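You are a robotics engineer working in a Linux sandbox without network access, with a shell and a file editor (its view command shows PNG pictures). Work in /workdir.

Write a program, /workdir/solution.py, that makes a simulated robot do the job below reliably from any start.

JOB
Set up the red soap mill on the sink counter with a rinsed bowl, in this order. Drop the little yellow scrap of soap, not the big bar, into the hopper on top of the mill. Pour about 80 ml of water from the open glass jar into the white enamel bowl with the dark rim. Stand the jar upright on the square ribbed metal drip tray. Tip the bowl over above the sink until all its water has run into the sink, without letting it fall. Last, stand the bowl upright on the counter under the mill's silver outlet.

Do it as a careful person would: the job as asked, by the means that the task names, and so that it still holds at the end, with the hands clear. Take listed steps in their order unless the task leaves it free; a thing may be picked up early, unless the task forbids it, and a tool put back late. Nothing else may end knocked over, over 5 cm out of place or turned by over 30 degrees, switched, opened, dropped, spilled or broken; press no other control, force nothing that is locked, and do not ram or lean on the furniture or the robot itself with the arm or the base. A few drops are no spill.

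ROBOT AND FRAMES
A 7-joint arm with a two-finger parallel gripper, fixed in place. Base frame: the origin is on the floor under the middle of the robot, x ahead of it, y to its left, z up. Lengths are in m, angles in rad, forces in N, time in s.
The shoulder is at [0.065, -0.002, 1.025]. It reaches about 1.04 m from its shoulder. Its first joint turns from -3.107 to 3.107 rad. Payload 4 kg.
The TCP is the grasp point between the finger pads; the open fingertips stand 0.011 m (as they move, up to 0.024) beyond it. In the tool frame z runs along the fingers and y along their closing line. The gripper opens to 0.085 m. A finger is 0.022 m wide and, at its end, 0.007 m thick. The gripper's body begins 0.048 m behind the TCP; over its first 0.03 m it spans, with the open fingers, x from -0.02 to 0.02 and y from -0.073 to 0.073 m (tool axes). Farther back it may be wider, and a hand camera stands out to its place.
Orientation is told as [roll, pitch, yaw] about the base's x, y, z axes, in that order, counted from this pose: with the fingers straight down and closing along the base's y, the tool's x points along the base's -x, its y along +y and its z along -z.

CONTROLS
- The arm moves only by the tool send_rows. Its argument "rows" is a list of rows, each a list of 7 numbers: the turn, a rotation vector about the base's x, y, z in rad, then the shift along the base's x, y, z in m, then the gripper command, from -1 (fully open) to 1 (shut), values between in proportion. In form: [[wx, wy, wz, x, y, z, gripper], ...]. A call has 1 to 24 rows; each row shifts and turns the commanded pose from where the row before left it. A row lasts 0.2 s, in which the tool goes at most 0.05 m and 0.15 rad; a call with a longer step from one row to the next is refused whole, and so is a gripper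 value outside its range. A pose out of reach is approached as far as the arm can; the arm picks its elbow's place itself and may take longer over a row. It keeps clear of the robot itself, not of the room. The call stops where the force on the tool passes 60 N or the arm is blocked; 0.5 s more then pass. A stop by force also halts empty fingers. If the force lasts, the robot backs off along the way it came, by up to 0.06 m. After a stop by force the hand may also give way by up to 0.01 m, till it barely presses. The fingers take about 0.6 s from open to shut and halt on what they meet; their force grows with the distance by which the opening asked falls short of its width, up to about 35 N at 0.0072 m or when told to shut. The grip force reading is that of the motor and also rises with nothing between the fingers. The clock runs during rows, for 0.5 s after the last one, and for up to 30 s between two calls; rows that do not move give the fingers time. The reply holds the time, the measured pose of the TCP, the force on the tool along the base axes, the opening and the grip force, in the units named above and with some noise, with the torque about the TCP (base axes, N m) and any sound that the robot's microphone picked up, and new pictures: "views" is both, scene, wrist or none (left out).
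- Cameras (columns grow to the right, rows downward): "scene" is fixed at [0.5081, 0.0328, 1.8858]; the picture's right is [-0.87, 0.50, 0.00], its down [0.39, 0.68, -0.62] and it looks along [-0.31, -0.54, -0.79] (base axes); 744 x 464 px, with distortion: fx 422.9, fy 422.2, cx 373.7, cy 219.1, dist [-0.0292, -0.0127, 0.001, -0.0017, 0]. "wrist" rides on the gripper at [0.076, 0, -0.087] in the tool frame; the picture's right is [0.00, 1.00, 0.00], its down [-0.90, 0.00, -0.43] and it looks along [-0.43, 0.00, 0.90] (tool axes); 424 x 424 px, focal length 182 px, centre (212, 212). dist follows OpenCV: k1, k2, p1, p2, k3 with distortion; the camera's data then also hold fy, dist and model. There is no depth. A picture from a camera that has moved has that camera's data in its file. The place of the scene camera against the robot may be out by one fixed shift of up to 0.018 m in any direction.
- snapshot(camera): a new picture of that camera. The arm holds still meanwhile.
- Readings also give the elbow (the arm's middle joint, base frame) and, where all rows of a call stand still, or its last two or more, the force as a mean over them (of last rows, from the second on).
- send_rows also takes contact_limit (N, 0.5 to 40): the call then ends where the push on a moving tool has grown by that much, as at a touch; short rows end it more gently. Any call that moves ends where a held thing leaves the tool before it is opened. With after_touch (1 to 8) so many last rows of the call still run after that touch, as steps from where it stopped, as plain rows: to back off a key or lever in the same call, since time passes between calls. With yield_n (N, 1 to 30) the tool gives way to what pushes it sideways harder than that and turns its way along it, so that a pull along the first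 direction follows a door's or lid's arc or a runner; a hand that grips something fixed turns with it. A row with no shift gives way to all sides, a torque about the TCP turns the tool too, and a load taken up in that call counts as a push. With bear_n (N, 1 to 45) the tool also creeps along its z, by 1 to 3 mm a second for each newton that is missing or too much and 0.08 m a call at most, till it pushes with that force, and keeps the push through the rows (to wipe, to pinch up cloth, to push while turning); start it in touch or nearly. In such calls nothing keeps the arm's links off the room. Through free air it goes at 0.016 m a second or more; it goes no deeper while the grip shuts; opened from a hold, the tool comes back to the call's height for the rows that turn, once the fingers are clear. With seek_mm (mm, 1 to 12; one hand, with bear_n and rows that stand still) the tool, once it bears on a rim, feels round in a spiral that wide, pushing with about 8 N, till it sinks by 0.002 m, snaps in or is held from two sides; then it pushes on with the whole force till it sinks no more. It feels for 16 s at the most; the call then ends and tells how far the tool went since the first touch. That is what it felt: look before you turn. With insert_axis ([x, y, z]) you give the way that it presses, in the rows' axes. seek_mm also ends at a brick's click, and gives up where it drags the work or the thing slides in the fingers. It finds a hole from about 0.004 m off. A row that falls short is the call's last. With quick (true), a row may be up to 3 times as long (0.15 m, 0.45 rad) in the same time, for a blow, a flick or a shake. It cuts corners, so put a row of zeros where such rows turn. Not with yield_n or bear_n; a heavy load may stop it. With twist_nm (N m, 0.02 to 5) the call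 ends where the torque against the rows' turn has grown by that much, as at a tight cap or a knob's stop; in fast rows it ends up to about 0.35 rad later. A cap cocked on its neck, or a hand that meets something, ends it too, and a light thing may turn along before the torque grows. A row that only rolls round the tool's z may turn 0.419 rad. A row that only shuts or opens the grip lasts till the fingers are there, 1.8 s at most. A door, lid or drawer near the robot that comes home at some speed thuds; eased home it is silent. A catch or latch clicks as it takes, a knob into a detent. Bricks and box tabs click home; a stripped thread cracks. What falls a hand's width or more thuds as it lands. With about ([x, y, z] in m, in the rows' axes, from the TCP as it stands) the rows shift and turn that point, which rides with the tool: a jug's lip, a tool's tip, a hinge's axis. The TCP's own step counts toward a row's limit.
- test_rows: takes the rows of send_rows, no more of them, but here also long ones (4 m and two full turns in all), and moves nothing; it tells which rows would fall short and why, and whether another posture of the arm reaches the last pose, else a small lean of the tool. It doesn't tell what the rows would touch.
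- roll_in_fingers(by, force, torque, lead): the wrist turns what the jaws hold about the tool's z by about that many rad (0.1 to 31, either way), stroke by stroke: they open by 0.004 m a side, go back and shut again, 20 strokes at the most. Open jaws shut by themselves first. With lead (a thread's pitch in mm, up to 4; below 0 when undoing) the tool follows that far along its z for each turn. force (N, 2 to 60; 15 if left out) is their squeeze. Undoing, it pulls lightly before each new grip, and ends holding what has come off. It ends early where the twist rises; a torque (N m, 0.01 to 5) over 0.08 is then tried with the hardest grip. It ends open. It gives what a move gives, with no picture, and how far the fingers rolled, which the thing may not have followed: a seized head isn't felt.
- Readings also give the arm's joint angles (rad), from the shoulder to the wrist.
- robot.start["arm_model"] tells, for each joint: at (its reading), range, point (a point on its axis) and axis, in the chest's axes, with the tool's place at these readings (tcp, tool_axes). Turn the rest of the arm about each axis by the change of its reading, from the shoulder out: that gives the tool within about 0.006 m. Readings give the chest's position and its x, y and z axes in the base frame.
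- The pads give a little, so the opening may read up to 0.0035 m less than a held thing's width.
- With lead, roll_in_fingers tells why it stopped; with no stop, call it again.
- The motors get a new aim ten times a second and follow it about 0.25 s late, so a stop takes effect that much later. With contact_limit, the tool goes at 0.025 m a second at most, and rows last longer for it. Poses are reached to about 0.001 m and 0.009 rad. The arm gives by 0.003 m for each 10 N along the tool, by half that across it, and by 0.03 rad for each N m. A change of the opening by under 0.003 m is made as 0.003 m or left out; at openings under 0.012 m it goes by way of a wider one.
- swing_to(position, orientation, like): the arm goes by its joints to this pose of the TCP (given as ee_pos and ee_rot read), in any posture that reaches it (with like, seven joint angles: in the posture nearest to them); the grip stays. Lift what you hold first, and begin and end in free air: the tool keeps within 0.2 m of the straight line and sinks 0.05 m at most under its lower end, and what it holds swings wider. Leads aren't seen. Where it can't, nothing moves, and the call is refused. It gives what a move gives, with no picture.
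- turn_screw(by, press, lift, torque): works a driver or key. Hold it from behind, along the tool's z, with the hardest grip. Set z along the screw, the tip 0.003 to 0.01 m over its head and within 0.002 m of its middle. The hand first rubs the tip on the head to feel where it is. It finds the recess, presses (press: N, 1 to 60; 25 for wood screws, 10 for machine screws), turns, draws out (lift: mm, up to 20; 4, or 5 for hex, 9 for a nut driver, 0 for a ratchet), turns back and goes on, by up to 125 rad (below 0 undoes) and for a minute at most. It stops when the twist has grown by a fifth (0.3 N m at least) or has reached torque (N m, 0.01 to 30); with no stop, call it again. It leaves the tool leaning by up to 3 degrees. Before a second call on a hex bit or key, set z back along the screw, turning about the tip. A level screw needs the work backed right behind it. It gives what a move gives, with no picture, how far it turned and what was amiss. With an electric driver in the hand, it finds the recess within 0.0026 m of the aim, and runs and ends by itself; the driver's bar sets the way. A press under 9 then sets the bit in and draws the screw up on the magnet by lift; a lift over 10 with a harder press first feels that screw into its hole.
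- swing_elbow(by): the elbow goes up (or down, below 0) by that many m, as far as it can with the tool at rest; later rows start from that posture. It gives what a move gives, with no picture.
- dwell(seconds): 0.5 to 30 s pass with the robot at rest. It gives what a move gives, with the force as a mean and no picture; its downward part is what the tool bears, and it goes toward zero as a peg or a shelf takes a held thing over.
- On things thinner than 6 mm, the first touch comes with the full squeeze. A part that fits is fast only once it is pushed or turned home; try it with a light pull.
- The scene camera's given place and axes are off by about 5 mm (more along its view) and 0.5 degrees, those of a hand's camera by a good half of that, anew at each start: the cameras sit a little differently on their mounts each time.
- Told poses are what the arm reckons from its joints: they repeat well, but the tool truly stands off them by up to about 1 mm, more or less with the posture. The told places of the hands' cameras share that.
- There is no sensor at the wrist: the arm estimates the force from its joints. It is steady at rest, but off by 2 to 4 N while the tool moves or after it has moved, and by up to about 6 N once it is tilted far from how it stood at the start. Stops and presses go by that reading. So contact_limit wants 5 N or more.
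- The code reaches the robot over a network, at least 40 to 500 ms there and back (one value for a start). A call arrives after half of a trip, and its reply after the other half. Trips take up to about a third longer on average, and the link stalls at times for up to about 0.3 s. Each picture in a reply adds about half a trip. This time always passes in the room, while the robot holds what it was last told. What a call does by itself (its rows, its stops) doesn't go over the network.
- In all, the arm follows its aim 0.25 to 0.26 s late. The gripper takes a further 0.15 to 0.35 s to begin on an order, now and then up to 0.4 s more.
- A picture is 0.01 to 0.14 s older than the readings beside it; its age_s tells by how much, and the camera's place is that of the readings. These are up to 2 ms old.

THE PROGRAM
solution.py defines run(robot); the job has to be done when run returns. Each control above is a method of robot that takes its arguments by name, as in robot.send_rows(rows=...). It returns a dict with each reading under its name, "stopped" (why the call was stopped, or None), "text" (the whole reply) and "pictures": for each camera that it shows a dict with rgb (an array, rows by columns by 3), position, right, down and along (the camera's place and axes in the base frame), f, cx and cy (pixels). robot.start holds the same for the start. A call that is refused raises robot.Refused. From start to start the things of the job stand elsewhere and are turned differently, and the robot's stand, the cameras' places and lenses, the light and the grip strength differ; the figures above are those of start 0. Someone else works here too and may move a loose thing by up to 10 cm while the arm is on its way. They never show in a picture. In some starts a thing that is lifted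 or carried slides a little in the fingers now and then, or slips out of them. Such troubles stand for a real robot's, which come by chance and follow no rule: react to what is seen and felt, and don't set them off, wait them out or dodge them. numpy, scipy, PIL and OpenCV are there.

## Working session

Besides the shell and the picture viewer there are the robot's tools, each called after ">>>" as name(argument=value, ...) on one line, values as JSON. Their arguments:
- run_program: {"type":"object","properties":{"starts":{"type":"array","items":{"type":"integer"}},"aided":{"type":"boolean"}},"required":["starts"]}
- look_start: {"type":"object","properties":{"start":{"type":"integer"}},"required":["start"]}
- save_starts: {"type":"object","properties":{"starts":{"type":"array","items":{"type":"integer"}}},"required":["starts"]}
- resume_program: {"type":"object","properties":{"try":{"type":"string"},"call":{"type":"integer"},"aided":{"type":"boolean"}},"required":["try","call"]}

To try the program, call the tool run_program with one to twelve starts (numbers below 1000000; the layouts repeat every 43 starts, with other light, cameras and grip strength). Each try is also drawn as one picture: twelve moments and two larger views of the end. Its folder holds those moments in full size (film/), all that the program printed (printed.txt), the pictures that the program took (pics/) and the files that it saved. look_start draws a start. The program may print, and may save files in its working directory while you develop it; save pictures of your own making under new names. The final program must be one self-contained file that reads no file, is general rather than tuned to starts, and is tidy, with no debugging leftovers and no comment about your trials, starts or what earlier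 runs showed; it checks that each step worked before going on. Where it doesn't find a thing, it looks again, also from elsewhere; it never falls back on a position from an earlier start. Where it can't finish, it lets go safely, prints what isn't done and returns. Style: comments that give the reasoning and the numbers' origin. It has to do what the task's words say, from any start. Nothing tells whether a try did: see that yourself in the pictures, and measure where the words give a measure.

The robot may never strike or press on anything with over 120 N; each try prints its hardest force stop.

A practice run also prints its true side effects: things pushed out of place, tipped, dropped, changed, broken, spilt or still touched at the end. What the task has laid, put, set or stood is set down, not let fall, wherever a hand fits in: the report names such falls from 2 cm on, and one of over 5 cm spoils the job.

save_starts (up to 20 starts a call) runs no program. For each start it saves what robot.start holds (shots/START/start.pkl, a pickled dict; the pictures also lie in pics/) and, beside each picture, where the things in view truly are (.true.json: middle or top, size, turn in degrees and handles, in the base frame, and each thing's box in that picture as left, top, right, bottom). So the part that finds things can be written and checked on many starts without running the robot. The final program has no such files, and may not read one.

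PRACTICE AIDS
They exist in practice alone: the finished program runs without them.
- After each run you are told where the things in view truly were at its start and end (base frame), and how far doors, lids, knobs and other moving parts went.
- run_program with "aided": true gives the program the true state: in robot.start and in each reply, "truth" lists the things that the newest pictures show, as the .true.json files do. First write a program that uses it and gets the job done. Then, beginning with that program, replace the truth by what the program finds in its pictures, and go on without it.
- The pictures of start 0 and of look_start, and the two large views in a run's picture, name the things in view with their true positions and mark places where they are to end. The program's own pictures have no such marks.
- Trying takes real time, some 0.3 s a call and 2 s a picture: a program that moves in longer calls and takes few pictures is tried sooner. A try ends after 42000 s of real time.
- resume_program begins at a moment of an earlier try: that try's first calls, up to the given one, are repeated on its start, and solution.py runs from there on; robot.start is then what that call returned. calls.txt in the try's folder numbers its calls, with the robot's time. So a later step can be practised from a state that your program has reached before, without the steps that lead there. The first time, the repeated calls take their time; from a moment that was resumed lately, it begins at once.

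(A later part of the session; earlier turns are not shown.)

```bash
cd /workdir && cat parts/g_eyes.py && cat parts/e_see.py
```

```text
# ---------------------------------------------------------------------------------- the eyes

class Eyes:
    """Keeps places, where the things stand, up to date from the pictures."""

    def __init__(self, robot, motion):
        self.robot, self.motion = robot, motion
        self.places, self.errors = {}, {}
        self.mounts = {'wrist': np.zeros(6)}
        self.first_looks = []

    def snapshot(self, camera):
        return self.robot.snapshot(camera=camera)['pictures'][camera]

    def view(self, camera, picture=None, load_balls=np.zeros((0, 4))):
        balls = np.vstack([self.motion.arm.balls(self.motion.q, self.motion.width), load_balls])
        return View(picture or self.snapshot(camera), balls, self.mounts.get(camera, np.zeros(6)))

    def find_room(self, pictures):
        """Look for the mill in the reddest places within the arm's reach. Tells whether it is there."""
        views = [self.view(camera, picture) for camera, picture in pictures.items()]
        tiles = grid(np.arange(-1, 1.01, 0.03), np.arange(-1, 1.01, 0.03), [0])
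        tiles = tiles[(norm(tiles) > 0.3) & (norm(tiles) < 1.05)]
        tiles[:, 2] = bearing(tiles)
        fits = []
        for view in views:
            red = np.nan_to_num(view.sample('red', 3, foot(tiles) + 0.18 * UP))
            # The robot stands before the counter, which rules out half of the turns.
            fits += [fit_room(views, lead, (12, 6, 3))
                     for lead in leads(view, 'mill', tiles[np.argsort(-red)[:25]], range(-150, 0, 20))]
        self.score, places = max(fits, key=lambda fit: fit[0], default=(0, None))
        if self.score > LOOKS['mill'][2]:
            self.places.update(places)
        return 'room' in self.places

    def calibrate_wrist(self, picture):
        """The open pads tell how the wrist camera sits; its pictures then give the room."""
        motion = self.motion
        self.first_looks.append((picture, motion.p, motion.R, motion.arm.balls(motion.q, motion.width)))
        self.mounts['wrist'] = mount = mount_from(
            [(View(picture, []), SHAPES['pads'], p, R) for picture, p, R, _ in self.first_looks],
            (0.0025, 0.003), (6, 3, 1.5))
        if 'room' in self.places:
            views = [View(picture, balls, mount) for picture, _, _, balls in self.first_looks]
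            self.places.update(fit_room(views, self.places['mill'], (8, 4, 2, 1.5))[1])

    def look(self, cameras, names, load_balls):
        pictures = {camera: self.snapshot(camera) for camera in cameras
                    if camera == 'wrist' or len(self.first_looks) >= 2}
        if len(self.first_looks) < 3:
            self.calibrate_wrist(pictures['wrist'])
        if 'scene' in pictures and 'scene' not in self.mounts:
            # The scene camera is set right by what the wrist camera has found.
            view = self.view('scene', pictures['scene'])
            self.mounts['scene'] = mount_from(
                [(view, SHAPES[name], foot(place), yawed(place[2])) for name, place in self.places.items()],
                (0.012, 0.008), (8, 4, 2, 1.5))
        views = [self.view(camera, picture, load_balls) for camera, picture in pictures.items()]
        for name in names:
            solids = [solid for other, place in self.places.items() if other != name
                      for solid in (room_solids(place) if other == 'room' else thing_solids(other, place))
                      if solid.name not in ('counter', 'drawers', 'tray')]
            if name not in self.places:
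                self.find(name, views, solids)
                continue
            view = self.check(name, views, solids)
            # From afar the glass may be too faint to see: that alone doesn't mean that it has gone.
            if view and not self.find(name, views, solids) and (
                    name != 'jar' or view.pixel(foot(self.places[name])) < 0.0018):
                del self.places[name]

    def check(self, name, views, solids):
        """Check a thing in the sharpest view that should show it; return that view if it doesn't."""
        place = self.places[name]
        on_tray = name != 'tray' and 'tray' in self.places and norm(place[:2] - self.places['tray'][:2]) < TRAY_HALF
        p, R = standing(np.r_[place, on_tray * TRAY_FLOOR])
        for view in sorted(views, key=lambda view: view.pixel(p)):
            # Seen at less than 20 degrees, things hide each other and their distance is unsure.
            if ((view.position - p)[2] > 0.34 * norm(view.position - p)
                    and Match(view, SHAPES[name], p, R, 2).shown(p, R, solids).mean() > 0.55):
                seen = Sighting(view, name, place, solids, on_tray * TRAY_FLOOR)
                moved = norm(seen.place[:2] - place[:2]) > seen.error + self.errors[name] + 0.002
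                if seen.score < seen.needed * (1 if moved else 0.55):
                    return view
                if moved or seen.error <= self.errors[name]:
                    self.note(name, seen.place, seen.error)
                break
        return None

    def find(self, name, views, solids):
        """Search the counter between the sink and its right end, short of the ledge with the big bar."""
        room = self.places['room']
        tiles = to_world(room, grid(np.arange(0.3, 1, 0.1), np.arange(0.05, 0.5 if name == 'tray' else 0.4, 0.1),
                                    [0])) + [0, 0, room[2]]
        turns = {'soap': range(0, 180, 45), 'pusher': range(0, 180, 45), 'tray': range(0, 90, 15)}.get(name, [0])
        for view in views:
            sightings = [Sighting(view, name, lead, solids) for lead in leads(view, name, tiles, turns)]
            for seen in sorted(sightings, key=lambda seen: -seen.score):
                if (seen.score > seen.needed and seen.error < 0.009
                        and norm(tiles[:, :2] - seen.place[:2]).min() < 0.072):
                    self.note(name, seen.place, seen.error)
                    return True
        return False

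    def note(self, name, place, error):
        self.places[name], self.errors[name] = place, error

    def in_hand(self, view, name, hold_p, hold_R):
        """How the load lies in the hand, or None if it isn't seen there. Between flat pads it can
        mostly slide along them and turn about their closing line."""
        p, R = self.motion.p, self.motion.R
        doubt = np.array([0.008, 0.002, 0.008, 0.05 if name == 'bowl' else 0.005, 0.15, 0.005])

        def holds(slips):
            spin = turn(slips[..., 3:])
            return slips[..., :3] + apply(spin, hold_p), spin @ hold_R

        def poses(slips):
            at, axes = holds(slips)
            return p + at @ R.T, R @ axes

        slip = np.zeros(6)
        pixel = view.pixel(p + R @ (hold_p + LOOKS[name][0] * hold_R[:, 2]))
        for gap, share, count in ((0.004, 1, 1500), (0.002, 0.25, 300), (0.0008, 0.1, 300)):
            match = Match(view, SHAPES[name], *poses(slip), max(gap / pixel, 1.6))
            slip = climb(lambda slips: match(*poses(slips)) - 0.03 * np.log1p(norm(4 * slips / doubt) ** 2),
                         slip, share * doubt, count)
        shown = match.shown(*poses(slip), [])
        self.last = match.edges(*poses(slip[None]))[0, shown].sum() / max(shown.sum(), 0.4 * len(shown))
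        return holds(slip) if self.last > LOOKS[name][2] else None


# ---------------------------------------------------------------------------------- pictures

class View:
    """A picture with its camera. Colours are taken as differences of logarithms and only ever
    compared across an edge, so exposure and colour cast drop out."""

    def __init__(self, picture, robot_balls, mount=np.zeros(6)):
        """mount: the camera's shift and turn from its given place, in its own axes."""
        axes = np.array([picture[key] for key in ('right', 'down', 'along')]).T
        self.position, self.axes = picture['position'] + axes @ mount[:3], axes @ turn(mount[3:])
        self.f = np.float32([picture['f'], picture.get('fy', picture['f'])])
        self.centre = np.float32([picture['cx'], picture['cy']]) - 0.5
        rgb = np.float32(picture['rgb'])
        if 'dist' in picture:
            K = np.array([[self.f[0], 0, self.centre[0]], [0, self.f[1], self.centre[1]], [0, 0, 1]])
            maps = cv2.initUndistortRectifyMap(K, np.array(picture['dist']), None, K, rgb.shape[1::-1],
                                               cv2.CV_32FC1)
            rgb = cv2.remap(rgb, *maps, cv2.INTER_CUBIC, borderMode=cv2.BORDER_REPLICATE).clip(0)
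        r, g, b = np.log(rgb + 15).transpose(2, 0, 1)   # the 15 quiets the grain in dark parts
        self.colours = {'red': r - g, 'blue': b - r, 'yellow': g - b - np.abs(r - g),
                        'green': g - (r + b) / 2, 'dark': -(r + g + b) / 3}
        self.blurred = {}
        self.robot = np.zeros(r.shape, np.uint8)
        for *centre, radius in robot_balls:
            outline = self.project(centre + radius * BALL)
            if norm(centre - self.position) > radius + 0.01 and np.abs(outline).max() < 5000:
                cv2.fillConvexPoly(self.robot, cv2.convexHull(np.int32(outline)), 1)

    def pixel(self, point):
        """What a pixel spans at that distance."""
        return norm(point - self.position) / self.f[0]

    def project(self, points):
        """Pixels of points; those behind the camera come out far off the picture."""
        local = np.float32(points - self.position) @ np.float32(self.axes)
        return local[..., :2] / np.maximum(local[..., 2:], 1e-4) * self.f + self.centre

    def sample(self, colour, blur, points):
        """NaN off the picture, and for 'dark' on the robot, which is itself black and white."""
        if (colour, blur) not in self.blurred:
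            image = cv2.GaussianBlur(self.colours[colour], (0, 0), blur)
            self.blurred[colour, blur] = np.where(self.robot * (colour == 'dark'), np.nan, image)
        pixels = self.project(points).reshape(len(points), -1, 2).clip(-9, 9999)
        return cv2.remap(self.blurred[colour, blur], pixels, None, cv2.INTER_LINEAR,
                         borderValue=np.nan).reshape(points.shape[:-1])

    def shows(self, points, solids):
        """Which points lie in the picture with neither the robot nor a solid before them."""
        free = np.isfinite(self.sample('dark', 1, points))
        line = points + np.linspace(0.02, 0.98, 50)[:, None, None] * (self.position - points)
        for solid in solids:
            free &= solid.distance(line).min(0) > 0
        return free


BALL = np.vstack([circle(np.sqrt(1 - z * z), z, 10) for z in (-0.92, -0.55, 0, 0.55, 0.92)])


def slab(x, y, z, chamfer=0.0):
    """Corners of a box with these half sizes in x and y, between the heights z."""
    return np.vstack([grid((-x, x), (chamfer - y, y - chamfer), z),
                      grid((chamfer - x, x - chamfer), (-y, y), z)])


def upright(x, radius, z):
    return np.vstack([circle(radius, height, 24) for height in z]) + [x, 0, 0]


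def lying(x, radius, z):
    return upright(0, radius, x)[:, ::-1] + z * UP


class Hull:
    """A convex part, known by its corners, that has more of a colour than what lies round it.
    step: the contrast that counts as a clear edge."""

    def __init__(self, colour, step, corners):
        self.colour, self.step, self.corners = colour, step, corners

    def sides(self, eye, centre):
        """The sides of the outline as seen from eye: their ends, and the outward normals of the
        planes through them and the eye."""
        rays = self.corners - eye
        sight = (centre - eye) / norm(centre - eye)
        across = np.linalg.svd([sight])[2][1:]
        flat = rays @ across.T / np.maximum(rays @ sight, 1e-3)[:, None]
        a = self.corners[cv2.convexHull(np.float32(1000 * flat), returnPoints=False).ravel()]
        b = np.roll(a, -1, 0)
        normals = np.cross(a - eye, b - eye)
        normals *= (np.sign(normals @ (eye - self.corners.mean(0))) / (norm(normals) + 1e-12))[:, None]
        return a, b, normals

    def probes(self, eye, angle, others, count):
        a, b, normals = self.sides(eye, self.corners.mean(0))
        ends = np.cumsum(norm(np.cross(a - eye, b - eye)) + 1e-12)
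        at = (np.arange(count) + 0.5) / count * ends[-1]
        side = np.searchsorted(ends, at)
        share = (ends[side] - at) / np.diff(np.r_[0, ends])[side]
        points = b[side] + share[:, None] * (a - b)[side]
        gap = angle * norm(points - eye)[:, None] * normals[side]
        free = np.ones(count, bool)
        for other in others:        # no edge shows where parts overlap
            free &= ((points + gap - eye) @ other.sides(eye, other.corners.mean(0))[2].T).max(1) > 0
        return np.array([[points - gap], [points + gap]])[:, :, free]


class Ring:
    """A level ring of round section. It has to stand out from both its sides; if it is shiny, it
    may do so either way."""

    def __init__(self, colour, step, radius, height, thickness, shiny=False):
        self.colour, self.step, self.shiny = colour, step, shiny
        self.radius, self.height, self.half = radius, height, thickness / 2

    def probes(self, eye, angle, others, count):
        points = circle(self.radius, self.height, count)
        across = np.cross(np.cross(UP, points), points - eye)
        across = np.array([across, -across]) / norm(across)[:, None]
        gap = angle * norm(points - eye)[:, None]
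        return points + across * np.array([np.maximum(self.half - gap, 0), self.half + gap])[:, None]


class Lines:
    """Straight edges (from, to, toward the darker side), whatever the view."""

    def __init__(self, step, edges):
        self.colour, self.step, self.edges = 'dark', step, np.array(edges, float)

    def probes(self, eye, angle, others, count):
        a, b, toward = self.edges.transpose(1, 0, 2)
        ends = np.cumsum(norm(b - a))
        at = (np.arange(count) + 0.5) / count * ends[-1]
        side = np.searchsorted(ends, at)
        points = b[side] + ((ends[side] - at) / norm(b - a)[side])[:, None] * (a - b)[side]
        across = np.cross((b - a)[side], points - eye)
        across *= (np.sign((across * toward[side]).sum(1)) / norm(across))[:, None]
        gap = angle * norm(points - eye)[:, None] * across
        return np.array([[points + gap], [points - gap]])


def level_edges(corners, closed, side):
    """Edges along corners in the counter's plane, darker on their left (side 1) or right (-1)."""
    a = np.c_[corners, np.zeros(len(corners))]
    return [(p, q, side * np.cross(UP, q - p)) for p, q in zip(a, np.roll(a, -1, 0) if closed else a[1:])]


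# What the things look like, from their foot. The parts' sizes were fitted to close-up pictures.
SHAPES = {
    'soap': [Hull('yellow', 0.17, slab(0.0192, 0.0122, (0.0036, 0.0098), 0.0035))],
    'jar': [Ring('yellow', 0.08, JAR_RING_R, JAR_RING_H, 0.0033),
            Ring('dark', 0.2, JAR_RING_R, JAR_RING_H, 0.0033, shiny=True),
            Hull('green', 0.025, upright(0, JAR_R, (0.002, 0.138)))],      # the glass tints a little
    'bowl': [Ring('dark', 0.3, BOWL_R, BOWL_H + 0.0004, 0.004),
             Ring('blue', 0.08, BOWL_R, BOWL_H + 0.0004, 0.004)],
    'tray': [Hull('dark', 0.5, slab(0.0835, 0.0835, (0, 0.0128), 0.0064))],
    'pusher': [Hull('dark', 0.8, slab(0.0252, 0.0181, (0, 0.0214))),
               Hull('red', 0.5, upright(0, 0.013, (0.0624, 0.079)))],
    'mill': [Hull('red', 0.5, slab(0.0311, 0.0242, (0.15, 0.2174))),       # hopper
             Hull('red', 0.5, lying((-0.043, 0.047), 0.0352, 0.145)),      # drum
             Hull('red', 0.5, upright(0.024, 0.019, (0.01, 0.12))),        # column
             Hull('red', 0.5, upright(0.0305, 0.0488, (0, 0.0117))),       # foot
             Hull(None, 0, lying((-0.082, -0.043), 0.037, 0.145))],        # outlet
    'room': [Lines(0.25, level_edges([(-0.6, 0), (1.047, 0), (1.047, 0.5)], False, -1)
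                   + level_edges([(-0.2695, 0.091), (0.2695, 0.091), (0.2695, 0.5995), (-0.2695, 0.5995)],
                                 True, 1))],
    # The tips and the far edges of the open pads, in the tool frame.
    'pads': [Lines(0.5, [np.array(edge) * [1, side, 1] for side in (1, -1) for edge in (
        [(0.006, 0.0426, 0.0108), (-0.006, 0.0426, 0.0108), (0, 0, -1)],
        [(-0.011, 0.0426, 0.005), (-0.011, 0.0426, -0.023), (1, 0, 0)])])],
}


class Match:
    """Tells how well a shape fits a view, for poses near a given one: by the contrast between
    points gap pixels inside and outside its outline, from 0 (no edge) to nearly 1."""

    def __init__(self, view, shape, p, R, gap, count=48):
        self.view, self.blur, self.parts = view, round(0.5 * gap + 0.1, 1), []
        eye = (view.position - p) @ R
        for part in shape:
            if part.colour:
                others = [other for other in shape if isinstance(other, Hull) and other is not part
                          and other.colour in (part.colour, None)]
                probes = part.probes(eye, gap / view.f[0], others, count)
                if probes.size:
                    self.parts.append((part, np.float32(probes)))

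    def edges(self, p, R):
        """For poses p, R: each probe's share."""
        found = []
        for part, probes in self.parts:
            points = np.float32(p)[:, None] + probes.reshape(-1, 3) @ np.float32(inverse(R))
            values = self.view.sample(part.colour, self.blur, points).reshape(len(p), *probes.shape[:-1])
            contrast = (values[:, 0] - values[:, 1]) / part.step
            if isinstance(part, Ring) and part.shiny:
                contrast *= np.sign(contrast[:, :1])
            contrast = contrast.min(1)
            found.append(np.tanh(np.nan_to_num(contrast).clip(-0.1)))
        return np.hstack(found) if found else np.zeros((len(p), 1))

    def __call__(self, p, R):
        return self.edges(p, R).mean(1)

    def shown(self, p, R, solids):
        """Which probes should show at this pose."""
        if not self.parts:
            return np.zeros(1, bool)
        return self.view.shows(p + np.vstack([probes[0, 0] for _, probes in self.parts]) @ R.T, solids)


def climb(score, mean, spread, count=160, rounds=5):
    """The cross-entropy method: try values at random, narrow down on the best eighth, repeat."""
    rng, root = np.random.default_rng(0), np.diag(spread)
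    for _ in range(rounds):
        tries = np.vstack([mean, mean + rng.standard_normal((count, len(mean))) @ root.T])
        best = tries[np.argsort(-score(tries), kind='stable')[:20]]
        weights = np.log(20.5 / np.arange(1, 21))
        mean = np.average(best, 0, weights)
        root = 1.3 * np.linalg.cholesky(np.cov(best.T, aweights=weights) + np.diag(spread * 0.01 + 1e-9) ** 2)
    return mean


def standing(places):
    """The feet and axes of things at these places (x, y, yaw, height over the counter)."""
    return vec(places[..., 0], places[..., 1], COUNTER_Z + places[..., 3]), yawed(places[..., 2])


# For each thing: the height at which it shows most, its radius if its turn matters, and the score
# needed to find it anew. What is expected at a place is confirmed by half that score.
LOOKS = {'mill': (0.13, 0.05, 0.7), 'tray': (0.006, 0.1, 0.5), 'bowl': (BOWL_H, np.inf, 0.35),
         'jar': (JAR_RING_H, np.inf, 0.33), 'soap': (0.006, 0.015, 0.6), 'pusher': (0.03, 0.02, 0.55)}


class Sighting:
    """The best fit of a standing thing near a rough place: place, score (over the part of its
    outline that should show) and error (how far off it could be and fit nearly as well)."""

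    def __init__(self, view, name, place, solids, base=0.0):
        height, radius, self.needed = LOOKS[name]
        pixel = view.pixel(foot(place) + height * UP)
        fit = np.r_[place, base]
        # The cameras' errors are taken up by letting the thing float by a millimetre or two.
        for gap in (max(3, 0.004 / pixel), max(1.6, 0.0012 / pixel)):
            match = Match(view, SHAPES[name], *standing(fit), gap)
            fit = climb(lambda fits: match(*standing(fits)) - ((fits[:, 3] - base) / 0.02) ** 2,
                        fit, gap * pixel * np.array([1, 1, 1 / radius, 0.3]))
        shown = match.shown(*standing(fit), solids)
        self.place = fit[:3]
        self.score = match.edges(*standing(fit[None]))[0, shown].sum() / max(shown.sum(), 0.6 * len(shown))
        far, angle, z = grid(0.0007 * 1.35 ** np.arange(13), EVERY_20, [-0.0015, 0, 0.0015]).T
        scores = match.edges(*standing(fit + np.c_[far[:, None] * heading(angle), z]))[:, shown].sum(1)
        self.error = far[scores >= scores.max() - 0.2 * abs(scores.max())].max()


def leads(view, name, tiles, turns):
    """Rough places where a thing may stand on these 10 cm tiles, turned by one of turns against
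    its tile: the six likeliest."""
    found = []
    for tile in tiles:
        middle = foot(tile) + LOOKS[name][0] * UP
        if not view.shows(middle + circle(0.05, 0, 8), []).any():
            continue
        spacing = max(2 * view.pixel(middle), 0.003)
        steps = np.arange(spacing / 2 - 0.05, 0.05, spacing)
        feet = to_world(tile, grid(steps, steps, [COUNTER_Z]))
        for yaw in tile[2] + np.radians(turns):
            match = Match(view, SHAPES[name], foot(tile), yawed(yaw), spacing / view.pixel(middle), 20)
            scores = match(feet, yawed([yaw]))
            found.append((-scores.max(), *feet[np.argmax(scores), :2], yaw))
    return [np.array(lead[1:]) for lead in sorted(found)[:6]]


def fit_room(views, mill, gaps):
    """The mill is screwed to the counter, so it is fitted together with the counter's edges, which
    give its turn far better than it does alone. Returns the score and both places."""
    def places(mills):
        return {'mill': mills, 'room': mills - apply(yawed(mills[..., 2]), MILL_AT)}

    def score(mills):
        at = places(mills)
        return sum(match(foot(at[name]), yawed(mills[:, 2])) for name, match in matches)

    for gap in gaps:
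        matches = [(name, Match(view, SHAPES[name], foot(place), yawed(place[2]), gap, count))
                   for (name, place), count in zip(places(mill).items(), (24, 150)) for view in views]
        mill = climb(score, mill, gap * np.array([0.002, 0.002, 0.01]), count=250)
    return score(mill[None])[0], places(mill)


def mount_from(sights, doubt, gaps):
    """How a camera sits on its mount, from (view, shape, p, R) of shapes whose poses are known.
    doubt: how far it may be off, in m and rad."""
    mount, doubt = np.zeros(6), np.repeat(doubt, 3)
    for gap in gaps:
        matches = [(view, Match(view, shape, p, R, gap), p, R) for view, shape, p, R in sights]

        def score(mounts):
            total = 0
            for view, match, p, R in matches:   # moving the camera is moving the shape the other way
                back = view.axes @ turn(-mounts[:, 3:]) @ view.axes.T
                total += match(view.position + apply(back, p - view.position - mounts[:, :3] @ view.axes.T), back @ R)
            return total / len(matches) - 0.005 * ((mounts / doubt) ** 2).sum(1)

        mount = climb(score, mount, doubt * gap / gaps[0], count=300, rounds=6)
    return mount
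```

```bash
cd /workdir && cat parts/b_model.py parts/f_motion.py
```

```text
# ---------------------------------------------------------------------------------- the arm

class Arm:
    """Kinematics from robot.start['arm_model'], for many postures at once."""

    def __init__(self, start):
        model = start['arm_model']
        self.low, self.high = np.array(model['range']).T
        self.at = np.array(model['at'])
        self.axes = np.array(model['axis']) / norm(model['axis'])[:, None]
        self.points = np.array(model['point']) + start['chest position']
        self.tcp = np.array(model['tcp']) + start['chest position']
        self.tool = Rotation.from_matrix(np.array(model['tool_axes']).T).as_matrix()
        self.cross = np.cross(np.eye(3), self.axes[:, None])
        # With all joints at 0 the arm stands straight up; postures() starts from there.
        tcp, tool, points, axes = (a[0] for a in self.forward(np.zeros((1, 7))))
        self.shoulder = vec(points[0, 0], points[0, 1], points[1, 2])
        self.upper, self.fore, self.hand = np.diff([*points[[1, 3, 5], 2], tcp[2]])
        self.signs, self.tool_upright = np.sign(axes[:, 1] + axes[:, 2]), tool

    def forward(self, q):
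        """The TCP, the tool's axes, and each joint's point and axis."""
        R, shift = np.tile(np.eye(3), (len(q), 1, 1)), np.zeros((len(q), 3))
        points, axes = [], []
        for i, K in enumerate(self.cross):
            points.append(R @ self.points[i] + shift)
            axes.append(R @ self.axes[i])
            angle = (q[:, i] - self.at[i])[:, None, None]
            R = R @ (np.eye(3) + np.sin(angle) * K + (1 - np.cos(angle)) * (K @ K))
            shift = points[-1] - R @ self.points[i]
        return R @ self.tcp + shift, R @ self.tool, np.stack(points, 1), np.stack(axes, 1)

    def track(self, q, p, R, rounds=2):
        """Go to a nearby pose with the least joint motion, which is how the arm follows rows."""
        for _ in range(rounds):
            tcp, tool, points, axes = self.forward(q)
            error = np.hstack([p - tcp, 0.5 * np.cross(tool, R, axis=1).sum(2)])
            Jt = np.concatenate([np.cross(axes, tcp[:, None] - points), axes], 2)
            step = apply(Jt, np.linalg.solve(inverse(Jt) @ Jt + 1e-4 * np.eye(6),
                                             error[..., None])[..., 0])
            q = q + np.clip(step, -0.5, 0.5)
        return q

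    def postures(self, p, R, swivel, flip):
        """Joint angles for poses, with the elbow swung by swivel from straight up and the wrist
        bent either way (flip). Solved as if shoulder and wrist were balls, then refined."""
        reach = p - self.hand * R[:, :, 2] - self.shoulder
        length = np.clip(norm(reach), 0.15, self.upper + self.fore - 1e-3)
        elbow = np.arccos((length ** 2 - self.upper ** 2 - self.fore ** 2)
                          / (2 * self.upper * self.fore))
        lean = np.arccos(reach[:, 2] / norm(reach)) - np.arctan2(
            self.fore * np.sin(elbow), self.upper + self.fore * np.cos(elbow))
        upper = (turn(reach * (swivel / norm(reach))[:, None])
                 @ yawed(bearing(reach)) @ turn(vec(0, lean, 0)))
        wrist = inverse(upper @ turn(vec(0, elbow, 0))) @ R @ self.tool_upright.T

        def zyz(M, side):
            return vec(np.arctan2(side * M[:, 1, 2], side * M[:, 0, 2]),
                       side * np.arccos(np.clip(M[:, 2, 2], -1, 1)),
                       np.arctan2(side * M[:, 2, 1], -side * M[:, 2, 0]))

        # Of the shoulder's two solutions, the one that leaves joint 3 nearer its middle.
        shoulder = zyz(upper, np.where(upper[:, 2, 0] <= 0, 1, -1))
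        q = np.hstack([shoulder, elbow[:, None], zyz(wrist, flip)]) * self.signs
        return self.track(q, p, R, rounds=4)

    def balls(self, q, width):
        """Balls (x, y, z, radius) that cover the arm and the hand, to tell where they hide things."""
        (p,), (R,), (points,), _ = self.forward(q[None])
        hand, chain = hand_balls(width), [points[0], *points[[1, 3, 5]]]
        links = np.vstack([np.linspace(a, b, 9) for a, b in zip(chain, chain[1:])])
        return np.vstack([np.c_[p + hand[:, :3] @ R.T, hand[:, 3]], np.c_[links, np.full(len(links), 0.075)]])

    def limit_room(self, q):
        """Room to the joints' ends. Joints 1, 3, 5 and 7 count half: they run fastest when the
        arm strays from the plan. A nearly straight elbow counts as an end."""
        room = np.minimum(q - self.low, self.high - q) * [0.5, 1, 0.5, 1, 0.5, 1, 0.5]
        return np.minimum(room.min(1), q[:, 3] - 0.3)


def hand_balls(width):
    """Balls (x, y, z, radius; tool frame) that cover the hand, fitted to side views of it. The
    first PAD_BALLS are the finger pads."""
    half, tip = width / 2, fingertip(width)
    finger = [(0.006, half + 0.004, tip - 0.005, 0.0055), (-0.006, half + 0.004, tip - 0.005, 0.0055),
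              (0.004, half + 0.006, tip - 0.018, 0.008), (-0.004, half + 0.006, tip - 0.018, 0.008),
              (0, half + 0.009, tip - 0.032, 0.013),
              (0.007, half + 0.017, tip - 0.047, 0.015), (-0.007, half + 0.017, tip - 0.047, 0.015),
              (0, 0.036 + 0.5 * half, tip - 0.07, 0.018),               # outer links
              (0, 0.05 + 0.18 * half, tip - 0.092, 0.018),
              (0, 0.016, -0.072, 0.025),                                # palm
              (-0.048, 0.01, -0.11, 0.026),                             # plug on the back
              (0.075, 0.033, -0.153, 0.022)]                            # sensor bar on the wrist
    middle = [(0.081, 0, -0.099, 0.031), (0.07, 0, -0.145, 0.028),      # camera, sensor bar
              (0, 0, -0.095, 0.042), (0, 0, -0.13, 0.047), (0, 0, -0.17, 0.048),
              (0, 0, -0.21, 0.046), (0, 0, -0.25, 0.05)]
    return np.array([(x, side * y, z, r) for x, y, z, r in finger for side in (1, -1)] + middle)


PAD_BALLS = 10
# Balls along the arm: share of the way from elbow to wrist (below 0: back to the shoulder), radius.
LINK_BALLS = np.array([(-0.5, 0.065), (-0.25, 0.065), (0, 0.08), (0.25, 0.062), (0.5, 0.055),
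                       (0.75, 0.058), (1, 0.072)])
# Balls that fill the things when they are carried, from their foot.
LOAD_BALLS = {
    'soap': np.array([(x, y, 0.006, 0.0065) for x in (-0.014, 0, 0.014) for y in (-0.007, 0.007)]),
    'jar': np.array([(0, 0, z, JAR_R + 0.001) for z in (0.033, 0.06, 0.087, 0.114, 0.141)]
                    + [(*p, 0.011) for p in circle(0.022, 0.011, 6)]
                    + [(*p, 0.009) for p in circle(0.021, JAR_H - 0.008, 8)]),
    'bowl': np.array([(*p, 0.011) for p in circle(BOWL_R - 0.006, BOWL_H - 0.007, 16)]
                     + [(*p, 0.018) for p in circle(BOWL_FOOT_R - 0.012, 0.018, 8)]),
}


# ---------------------------------------------------------------------------------- the room

class Solid:
    """A box (three half sizes) or a cylinder (radius, half length) to keep clear of."""

    def __init__(self, name, centre, axes, half):
        self.name = name
        self.centre, self.axes, self.half = (np.float32(a) for a in (centre, axes, half))
        self.span = np.abs(axes) @ (half if len(half) == 3 else [half[0], *half])

    def distance(self, points):
        local = np.abs((points - self.centre) @ self.axes)
        if len(self.half) == 2:
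            local = np.stack([np.hypot(local[..., 0], local[..., 1]), local[..., 2]], -1)
        beyond = local - self.half
        return norm(np.maximum(beyond, 0)) + np.minimum(beyond.max(-1), 0)


def box(name, place, x, y, z):
    low, high = np.array([x, y, z]).T
    return Solid(name, to_world(place, (low + high) / 2), yawed(place[2]), (high - low) / 2)


def rod(name, place, a, b, radius):
    a, b = to_world(place, [a, b])
    axes = np.linalg.svd([b - a])[2][::-1].T
    return Solid(name, (a + b) / 2, axes, [radius, norm(b - a) / 2])


def stand_solids():
    """The robot's own camera mast and pedestal, in the base frame."""
    base = (0, 0, 0)
    return [rod('mast', base, (-0.06, 0.165, 0.7), (-0.06, 0.165, 1.6), 0.04),
            box('mast', base, (-0.09, 0.06), (0.11, 0.23), (1.5, 1.65)),
            rod('pedestal', base, (0.06, 0, 0.7), (0.06, 0, 1.09), 0.07)]


def room_solids(room):
    """What is built in round the sink. The room's frame starts on the counter's front edge
    before the middle of the sink, with x to the right and y toward the wall."""
    arch = [(0, 0.55, 0.9), (0, 0.55, 1.18), (0, 0.51, 1.245), (0, 0.445, 1.262), (0, 0.385, 1.24),
            (0, 0.352, 1.185), (0, 0.35, 1.11)]
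    return [box('counter', room, (-2, 2), (-0.005, 1), (0, COUNTER_Z)),
            box('drawers', room, (-2, 2), (-0.05, 1), (0, 0.85)),
            box('wall', room, (-2, 2), (0.61, 1), (0, 3)),
            box('cupboard', room, (-2, 2), (0.22, 1), (1.6, 3)),
            box('ledge', room, (-0.3, 0.6), (0.48, 1), (0, 0.95)),          # soap bar, plug
            box('kettle', room, (-2, -0.3), (0.04, 1), (0, 1.15)),
            box('cup', room, (0.895, 2), (0.04, 1), (0, 0.99)),
            box('washer', room, (1.1, 2), (-0.1, 1), (0, 1.25)),
            box('dispensers', room, (0.655, 1.0), (0.405, 1), (1.09, 1.36)),
            rod('filter', room, (0.48, 0.57, 1.175), (0.48, 0.57, 1.6), 0.055),
            rod('spout', room, (0.48, 0.383, 1.143), (0.48, 0.383, 1.205), 0.009),
            rod('spout', room, (0.48, 0.38, 1.197), (0.48, 0.53, 1.197), 0.011),
            box('spout', room, (0.465, 0.545), (0.435, 0.465), (1.195, 1.24)),
            box('tap', room, (-0.03, 0.085), (0.52, 0.6), (0, 1.07))
            ] + [rod('tap', room, a, b, 0.018) for a, b in zip(arch, arch[1:])]


def thing_solids(name, place):
    z = COUNTER_Z
    if name == 'unseen':    # where the things not yet found may stand; place is the room's
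        return [box(name, place, (0.25, 1.0), (0.02, 0.6), (z, HOPPER_Z + 0.01))]
    if name == 'mill':
        return [rod(name, place, (-0.093, 0, 1.054), (0.055, 0, 1.054), 0.038),     # outlet, drum
                box(name, place, (-0.032, 0.032), (-0.025, 0.025), (1.06, HOPPER_Z)),
                rod(name, place, (0.024, 0, z), (0.012, 0, 1.03), 0.022),           # column
                rod(name, place, (0.022, 0, z), (0.022, 0, z + 0.012), 0.05),       # foot
                box(name, place, (0.05, 0.072), (-0.012, 0.012), (0.968, 1.068)),   # crank
                rod(name, place, (0.06, 0, 0.98), (0.132, 0, 0.98), 0.011)]
    if name == 'pusher':
        return [box(name, place, (-0.027, 0.027), (-0.02, 0.02), (z, z + 0.028)),
                rod(name, place, (0, 0, z), (0, 0, z + 0.083), 0.014)]
    if name == 'tray':
        return [box(name, place, (-TRAY_HALF, TRAY_HALF), (-TRAY_HALF, TRAY_HALF), (z, z + TRAY_H))]
    if name == 'soap':
        return [box(name, place, (-0.02, 0.02), (-0.013, 0.013), (z, z + SOAP_SIZE[2]))]
    if name == 'jar':
        return [rod(name, place, (0, 0, z), (0, 0, z + JAR_H), JAR_R)]
    return [rod(name, place, (0, 0, z), (0, 0, z + 0.03), 0.052),                   # bowl
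            rod(name, place, (0, 0, z + 0.03), (0, 0, z + BOWL_H + 0.002), BOWL_R + 0.002)]


class Space:
    """Tells how much room the robot has, with a given opening and load, among the solids."""

    ENOUGH = 0.035      # more room than this earns nothing
    LEAST = 0.003       # less is refused: things are placed to about 2 mm, and the balls are roomy

    def __init__(self, arm, places, width=OPEN, load=None, without=None, rest='counter'):
        """without: the thing that the fingers go for or leave; rest: what the load may touch."""
        self.arm, self.hand, self.load, self.rest = arm, hand_balls(width), load, rest
        self.reaching = (load or without) == 'soap'     # the pads then go down to the counter
        self.solids = stand_solids()
        for name, place in places.items():
            if name not in (load, without):
                self.solids += room_solids(place) if name == 'room' else thing_solids(name, place)

    def room(self, points, p, R, hold_p=None, hold_R=None):
        """points: of the joints; hold_p, hold_R: the load's foot and axes in the tool frame."""
        shoulder, elbow, wrist = points[:, 1, None], points[:, 3, None], points[:, 5, None]
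        share = LINK_BALLS[:, :1]
        centres = [p[:, None] + self.hand[:, :3] @ inverse(R),
                   elbow + np.abs(share) * np.where(share < 0, shoulder - elbow, wrist - elbow)]
        radii = [self.hand[:, 3], LINK_BALLS[:, 1]]
        if self.load:
            balls = LOAD_BALLS[self.load]
            centres.append((p + apply(R, hold_p))[:, None] + balls[:, :3] @ inverse(R @ hold_R))
            radii.append(balls[:, 3])
        centres, radii = np.float32(np.concatenate(centres, 1)), np.float32(np.concatenate(radii))
        index = np.arange(len(radii))
        is_load = index >= len(self.hand) + len(LINK_BALLS)
        is_link = (index >= len(self.hand)) & ~is_load
        reach = radii[:, None] + self.ENOUGH
        low, high = centres.min(0) - reach, centres.max(0) + reach
        room = np.full(len(p), self.ENOUGH)
        for solid in self.solids:
            near = ((high > solid.centre - solid.span) & (low < solid.centre + solid.span)).all(1)
            if solid.name == 'counter' and self.reaching:
                near &= index >= PAD_BALLS
            if solid.name in ('counter', self.rest):
                near &= ~is_load
            if solid.name == 'pedestal':
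                near[len(self.hand)] = False
            if near.any():
                room = np.minimum(room, (solid.distance(centres[:, near]) - radii[near]).min(1))
        # The hand and its load against the upper arm.
        along = np.float32((elbow - shoulder) / self.arm.upper)
        offset = centres[:, ~is_link] - np.float32(shoulder)
        offset -= along * np.clip((offset * along).sum(-1, keepdims=True), 0, self.arm.upper)
        return np.minimum(room, (norm(offset) - radii[~is_link]).min(1) - 0.08)

    def judge(self, q, hold_p=None, hold_R=None):
        """For postures: their poses, how near they come to anything and to a joint's end (each
        from 0 for far to 1), and whether they are allowed."""
        p, R, points, _ = self.arm.forward(q)
        room, limit = self.room(points, p, R, hold_p, hold_R), self.arm.limit_room(q)
        return (p, R, (1 - room / self.ENOUGH) ** 2, np.maximum(1 - limit / 0.45, 0) ** 2,
                (room > self.LEAST) & (limit > 0.09))


# ---------------------------------------------------------------------------------- moving

class Motion:
    """Sends moves to the robot and keeps its last readings."""

    def __init__(self, robot):
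        self.robot, self.arm = robot, Arm(robot.start)
        self.rng = np.random.default_rng(0)
        self.grip = -1.0
        self.note(robot.start)

    def note(self, reply):
        self.q, self.p = np.array(reply['joint angles']), np.array(reply['ee_pos'])
        self.R = Rotation.from_euler('xyz', reply['ee_rot']).as_matrix() @ TOOL_DOWN
        self.width = reply['width']
        return reply.get('stopped')

    def glide(self, ps, Rs, speed=0.16, spin=0.55, **options):
        """Through these poses by rows, starting and ending softly so that water doesn't slosh.
        Tells why the robot stopped early, or None."""
        ps, Rs = np.vstack([self.p, ps]), np.concatenate([[self.R], np.reshape(Rs, (-1, 3, 3))])
        spans = np.maximum(norm(np.diff(ps, axis=0)) / speed, norm(turn_between(Rs[:-1], Rs[1:])) / spin)
        times = np.r_[0, np.cumsum(spans + 1e-6)]
        count = int(times[-1] * np.pi / 2 / 0.2) + 2
        at = times[-1] * (1 - np.cos(np.linspace(0, np.pi, count + 1))) / 2
        p = np.stack([np.interp(at, times, column) for column in ps.T], 1)
        R = Slerp(times, Rotation.from_matrix(Rs))(at).as_matrix()
        rows = np.c_[turn_between(R[:-1], R[1:]), np.diff(p, axis=0), np.full(count, self.grip)]
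        for first in range(0, count, 24):
            stopped = self.note(self.robot.send_rows(rows=rows[first:first + 24].tolist(), **options))
            if stopped:
                return stopped
        if norm(self.p - ps[-1]) > 0.008 or norm(turn_between(self.R, Rs[-1])) > 0.06:
            return 'the arm fell short'
        return None

    def go(self, ps, Rs, **options):
        stopped = self.glide(ps, Rs, **options)
        if stopped:
            raise Failed(f'a move was stopped ({stopped})')

    def follow(self, ps, Rs, **options):
        """Along a route, with a halt at each corner so that none is cut."""
        for p, R in zip(ps, Rs):
            if norm(p - self.p) > 0.0015 or norm(turn_between(self.R, R)) > 0.012:
                self.go(p, R, **options)

    def swing(self, space, end, hold):
        """By the joints to a posture. Tells whether there was a clear way."""
        for direct in (True, False, False):
            vias = plan_swing(space, self.q, end, hold, self.rng, direct)
            if vias is None:
                return False
            try:
                for via in vias:
                    for q in swing_legs(self.arm, self.q, via):
                        self.swing_leg(q)
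                return True
            except self.robot.Refused:
                continue
        return False

    def swing_leg(self, q):
        p, R, _, _ = self.arm.forward(q[None])
        angles = Rotation.from_matrix(R[0] @ TOOL_DOWN).as_euler('xyz')
        stopped = self.note(self.robot.swing_to(position=p[0].tolist(), orientation=angles.tolist(),
                                                like=q.tolist()))
        if stopped or np.abs(self.q - q).max() > 0.2:
            raise Failed(f'a swing ended elsewhere ({stopped})')

    def open_to(self, width):
        self.grip = float(np.clip(1 - 2 * width / OPEN, -1, 1))
        self.note(self.robot.send_rows(rows=[[0, 0, 0, 0, 0, 0, self.grip]] * 4))

    def wait(self, seconds):
        self.note(self.robot.dwell(seconds=seconds))
```

```bash
cd /workdir && cat parts/c_plan.py
```

```text
# ---------------------------------------------------------------------------------- planning

LIFT = 0.025        # things are carried this high where they can: clear of the tray's rim
# Ways to carry, best first: height of the load's foot, bend to the left, draw back at the start.
CARRY_WAYS = [(LIFT, 0, 0), (LIFT, 0.09, 0), (LIFT, -0.09, 0), (0.085, 0, 0), (LIFT, 0, 0.08),
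              (0.085, 0, 0.08), (0.085, 0.12, 0), (0.085, -0.12, 0), (0.235, 0, 0), (0.235, 0, 0.08)]


class Ways:
    """Many candidate ways at once: each attribute is an array with one entry a way.

    q, p, R: the joints and the tool's pose where the way has got to; cost: the lower the better;
    route_p, route_R: the poses that it has passed; hold_p, hold_R: the load in the tool frame.
    """

    def __init__(self, **arrays):
        self.__dict__.update(arrays)

    def __len__(self):
        return len(self.cost)

    def __getitem__(self, which):
        return Ways(**{name: a[which] for name, a in vars(self).items()})

    @staticmethod
    def one(**values):
        return Ways(cost=np.zeros(1), **{name: np.array([v]) for name, v in values.items()})

    def keep(self, allowed):
        if not allowed.any():
            raise Failed('there is no clear way for the arm')
        return self[allowed]

    def fork(self, **options):
        """Every way with every mix of the options."""
        mixes = grid(*options.values())
        ways = self[np.repeat(np.arange(len(self)), len(mixes))]
        for name, column in zip(options, mixes.T):
            setattr(ways, name, np.tile(column, len(self)))
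        return ways

    def best(self, count, each=None):
        """The cheapest; with each, only the cheapest of those that are alike in these values."""
        order = np.argsort(self.cost)
        if each is not None:
            order = order[np.sort(np.unique(np.round(each, 3)[order], axis=0, return_index=True)[1])]
        return self[order[:count]]

    def holds(self):
        return getattr(self, 'hold_p', None), getattr(self, 'hold_R', None)

    def tool_for(self, foot_p, axes):
        """The tool's pose that puts the load's foot and axes there."""
        R = axes @ inverse(self.hold_R)
        return foot_p - apply(R, self.hold_p), R

    def load_pose(self):
        return self.p + apply(self.R, self.hold_p), self.R @ self.hold_R

    def begin_route(self):
        self.route_p, self.route_R = self.p[:, None], self.R[:, None]
        return self

    def posed(self, space, p, R, swivels=(0, -25, 25, -50, 50, -75, 75)):
        """Start at these poses, in all postures that are clear there."""
        self.p, self.R = p, R
        ways = self.fork(swivel=np.radians(swivels), flip=[1, -1])
        ways.q = space.arm.postures(ways.p, ways.R, ways.swivel, ways.flip)
        p, _, near, strain, allowed = space.judge(ways.q, *ways.holds())
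        ways.cost = ways.cost + near + strain + 0.1 * ways.swivel ** 2
        ways.first_q = ways.q
        return ways.keep(allowed & (norm(p - ways.p) < 0.001)).begin_route()

    def straight(self, space, p, R=None, stride=0.02):
        """Go on in a straight line, as rows would. Ways that don't get through are dropped."""
        R = self.R if R is None else R
        ways = self[:]
        ways.route_p = np.concatenate([self.route_p, p[:, None]], 1)
        ways.route_R = np.concatenate([self.route_R, R[:, None]], 1)
        ways.shift, ways.spin, ways.p, ways.R = p - self.p, turn_between(self.R, R), p, R
        # A turn swings the hand's far parts about 0.2 m out.
        ways.steps = np.ceil(np.maximum(norm(ways.shift), 0.2 * norm(ways.spin)) / stride - 1e-6)
        ways.worst = np.zeros(len(ways))
        q, cost, allowed = ways.q.copy(), ways.cost.copy(), np.ones(len(ways), bool)
        for step in range(1, int(ways.steps.max()) + 1):
            i = np.flatnonzero(allowed & (ways.steps >= step))
            if not len(i):
                break
            left = 1 - step / ways.steps[i, None]
            goal = p[i] - left * ways.shift[i]
            next_q = space.arm.track(q[i], goal, turn(-left * ways.spin[i]) @ R[i])
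            got, _, near, strain, clear = space.judge(
                next_q, *(h if h is None else h[i] for h in ways.holds()))
            # Joints that race mean a pose near a singular one, where the arm leaves the plan.
            race = np.abs(next_q - q[i]).max(1) * 0.02 / stride
            allowed[i] = clear & (race < 0.45) & (norm(got - goal) < 0.002)
            ways.worst[i] = np.maximum(ways.worst[i], near + strain + 4 * race ** 2)
            cost[i] += stride * (0.5 + 2 * near + 2 * race)
            q[i] = next_q
        ways.q, ways.cost = q, cost + ways.worst
        return ways.keep(allowed)

    def carried(self, space, goal_p, goal_R):
        """Carry the load upright to these poses: low and straight where that can be done, else
        round or over what is between, if need be after drawing it out of a tight place."""
        self.goal_p, self.goal_R = goal_p, goal_R
        self.origin = np.arange(len(self))
        found, todo = [], self
        for height, aside, back in CARRY_WAYS:
            try:
                found.append(todo.carried_by(space, height, aside, back))
            except Failed:
                continue
            # Those that got through without a squeeze need no other way.
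            easy = found[-1].cost - self.cost[found[-1].origin] < 2.5
            todo = todo[~np.isin(todo.origin, found[-1].origin[easy])]
            if not len(todo):
                break
        if not found:
            raise Failed('there is no clear way to carry the ' + space.load)
        ways = Ways(**{name: np.concatenate([getattr(w, name) for w in found])
                       for name in vars(found[0])})
        return ways.best(len(ways), each=ways.origin[:, None])

    def carried_by(self, space, height, aside, back):
        ways = self[:]
        ways.cost = ways.cost + 5 * height + 3 * abs(aside) + 3 * back
        clear = COUNTER_Z + LIFT - apply(ways.R, ways.hold_p)[:, 2]
        ways.level = np.maximum(clear + height - LIFT, np.minimum(ways.p[:, 2], ways.goal_p[:, 2]))
        drawn = ways.p - back * ways.R[:, :, 2] * [1, 1, 0]
        ways = ways.straight(space, drawn, stride=0.012)
        ways = ways.straight(space, vec(*ways.p.T[:2], ways.level))
        middle = (ways.p + ways.goal_p) / 2 + aside * heading(bearing(ways.goal_p - ways.p) + np.pi / 2)
        ways = ways.straight(space, vec(*middle.T[:2], ways.level),
                             turn(turn_between(ways.R, ways.goal_R) / 2) @ ways.R)
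        ways = ways.straight(space, vec(*ways.goal_p.T[:2], ways.level), ways.goal_R)
        return ways.straight(space, ways.goal_p)

    def reachable(self, space, p, R):
        """Those ways for whose poses p, R there is a clear posture, with the cost of the best."""
        trial = self[:]
        trial.origin, trial.cost = np.arange(len(self)), np.zeros(len(self))
        trial = trial.posed(space, p, R, swivels=(0, -45, 45))
        trial = trial.best(len(trial), each=trial.origin[:, None])
        ways = self[trial.origin]
        ways.outlook = trial.cost
        return ways

    def promising(self, count, each):
        """The count ways with the least cost and outlook; at most a few of those alike in each."""
        order = np.argsort(self.cost + self.outlook)
        kind = np.unique(np.round(each, 3)[order], axis=0, return_inverse=True)[1].ravel()
        by_kind = np.argsort(kind, kind='stable')
        rank = np.empty(len(kind), int)
        rank[by_kind] = np.arange(len(kind)) - np.searchsorted(kind[by_kind], kind[by_kind])
        return self[order[np.argsort(rank, kind='stable')[:count]]]


def swing_cost(space, starts, ends, hold):
    """The cost of going straight by the joints from starts to ends; infinite if not clear."""
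    def room_at(q):
        p, R, points, _ = space.arm.forward(q)
        return space.room(points, p, R, *hold)

    steps = np.ceil(np.abs(ends - starts).max(1) / 0.04).clip(1)
    cost, worst = np.abs(ends - starts).max(1), np.zeros(len(ends))
    least = np.minimum(room_at(starts) - 0.004, space.LEAST)
    for step in range(1, int(steps.max()) + 1):
        i = np.flatnonzero(np.isfinite(cost) & (steps >= step))
        if not len(i):
            break
        room = room_at(starts[i] + (ends - starts)[i] * step / steps[i, None])
        # Near its ends a swing may be as tight as they are; between, it needs 2 cm.
        needed = np.minimum(least[i] + 0.003 * step, space.LEAST + 0.003 * (steps[i] - step))
        cost[i[room < np.minimum(needed, 0.02)]] = np.inf
        worst[i] = np.maximum(worst[i], 1 - room / space.ENOUGH)
    return cost + worst


def plan_swing(space, start, end, hold, rng, direct):
    """Postures that lead from start to end by the joints: directly, or by one or two others."""
    if direct and np.isfinite(swing_cost(space, start[None], end[None], hold)[0]):
        return [end]
    for spread in (0.3, 0.6, 0.45):
        vias = start + (end - start) * rng.uniform(0, 1, (500, 1)) + rng.normal(0, spread, (500, 7))
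        _, _, near, _, allowed = space.judge(vias, *hold)
        vias = vias[allowed & (near == 0)]
        if not len(vias):
            continue
        there = swing_cost(space, np.tile(start, (len(vias), 1)), vias, hold)
        on = swing_cost(space, vias, np.tile(end, (len(vias), 1)), hold)
        if np.isfinite(there + on).any():
            return [vias[np.argmin(there + on)], end]
        a, b = grid(np.argsort(there)[:12], np.argsort(on)[:12]).T
        total = there[a] + swing_cost(space, vias[a], vias[b], hold) + on[b]
        if np.isfinite(total).any():
            return [vias[a[np.argmin(total)]], vias[b[np.argmin(total)]], end]
    return None


def swing_legs(arm, start, end):
    """swing_to wants the tool near the straight line between its ends, and not much below them.
    Legs this short leave it no reason to take another way than the one that was checked."""
    p = arm.forward(np.linspace(start, end, 13))[0]
    stray = norm(p - np.linspace(p[0], p[-1], 13)).max()
    if stray < 0.05 and p[:, 2].min() > min(p[0, 2], p[-1, 2]) - 0.02 and np.abs(end - start).max() < 1.6:
        return [end]
    middle = (start + end) / 2
    return swing_legs(arm, start, middle) + swing_legs(arm, middle, end)
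```

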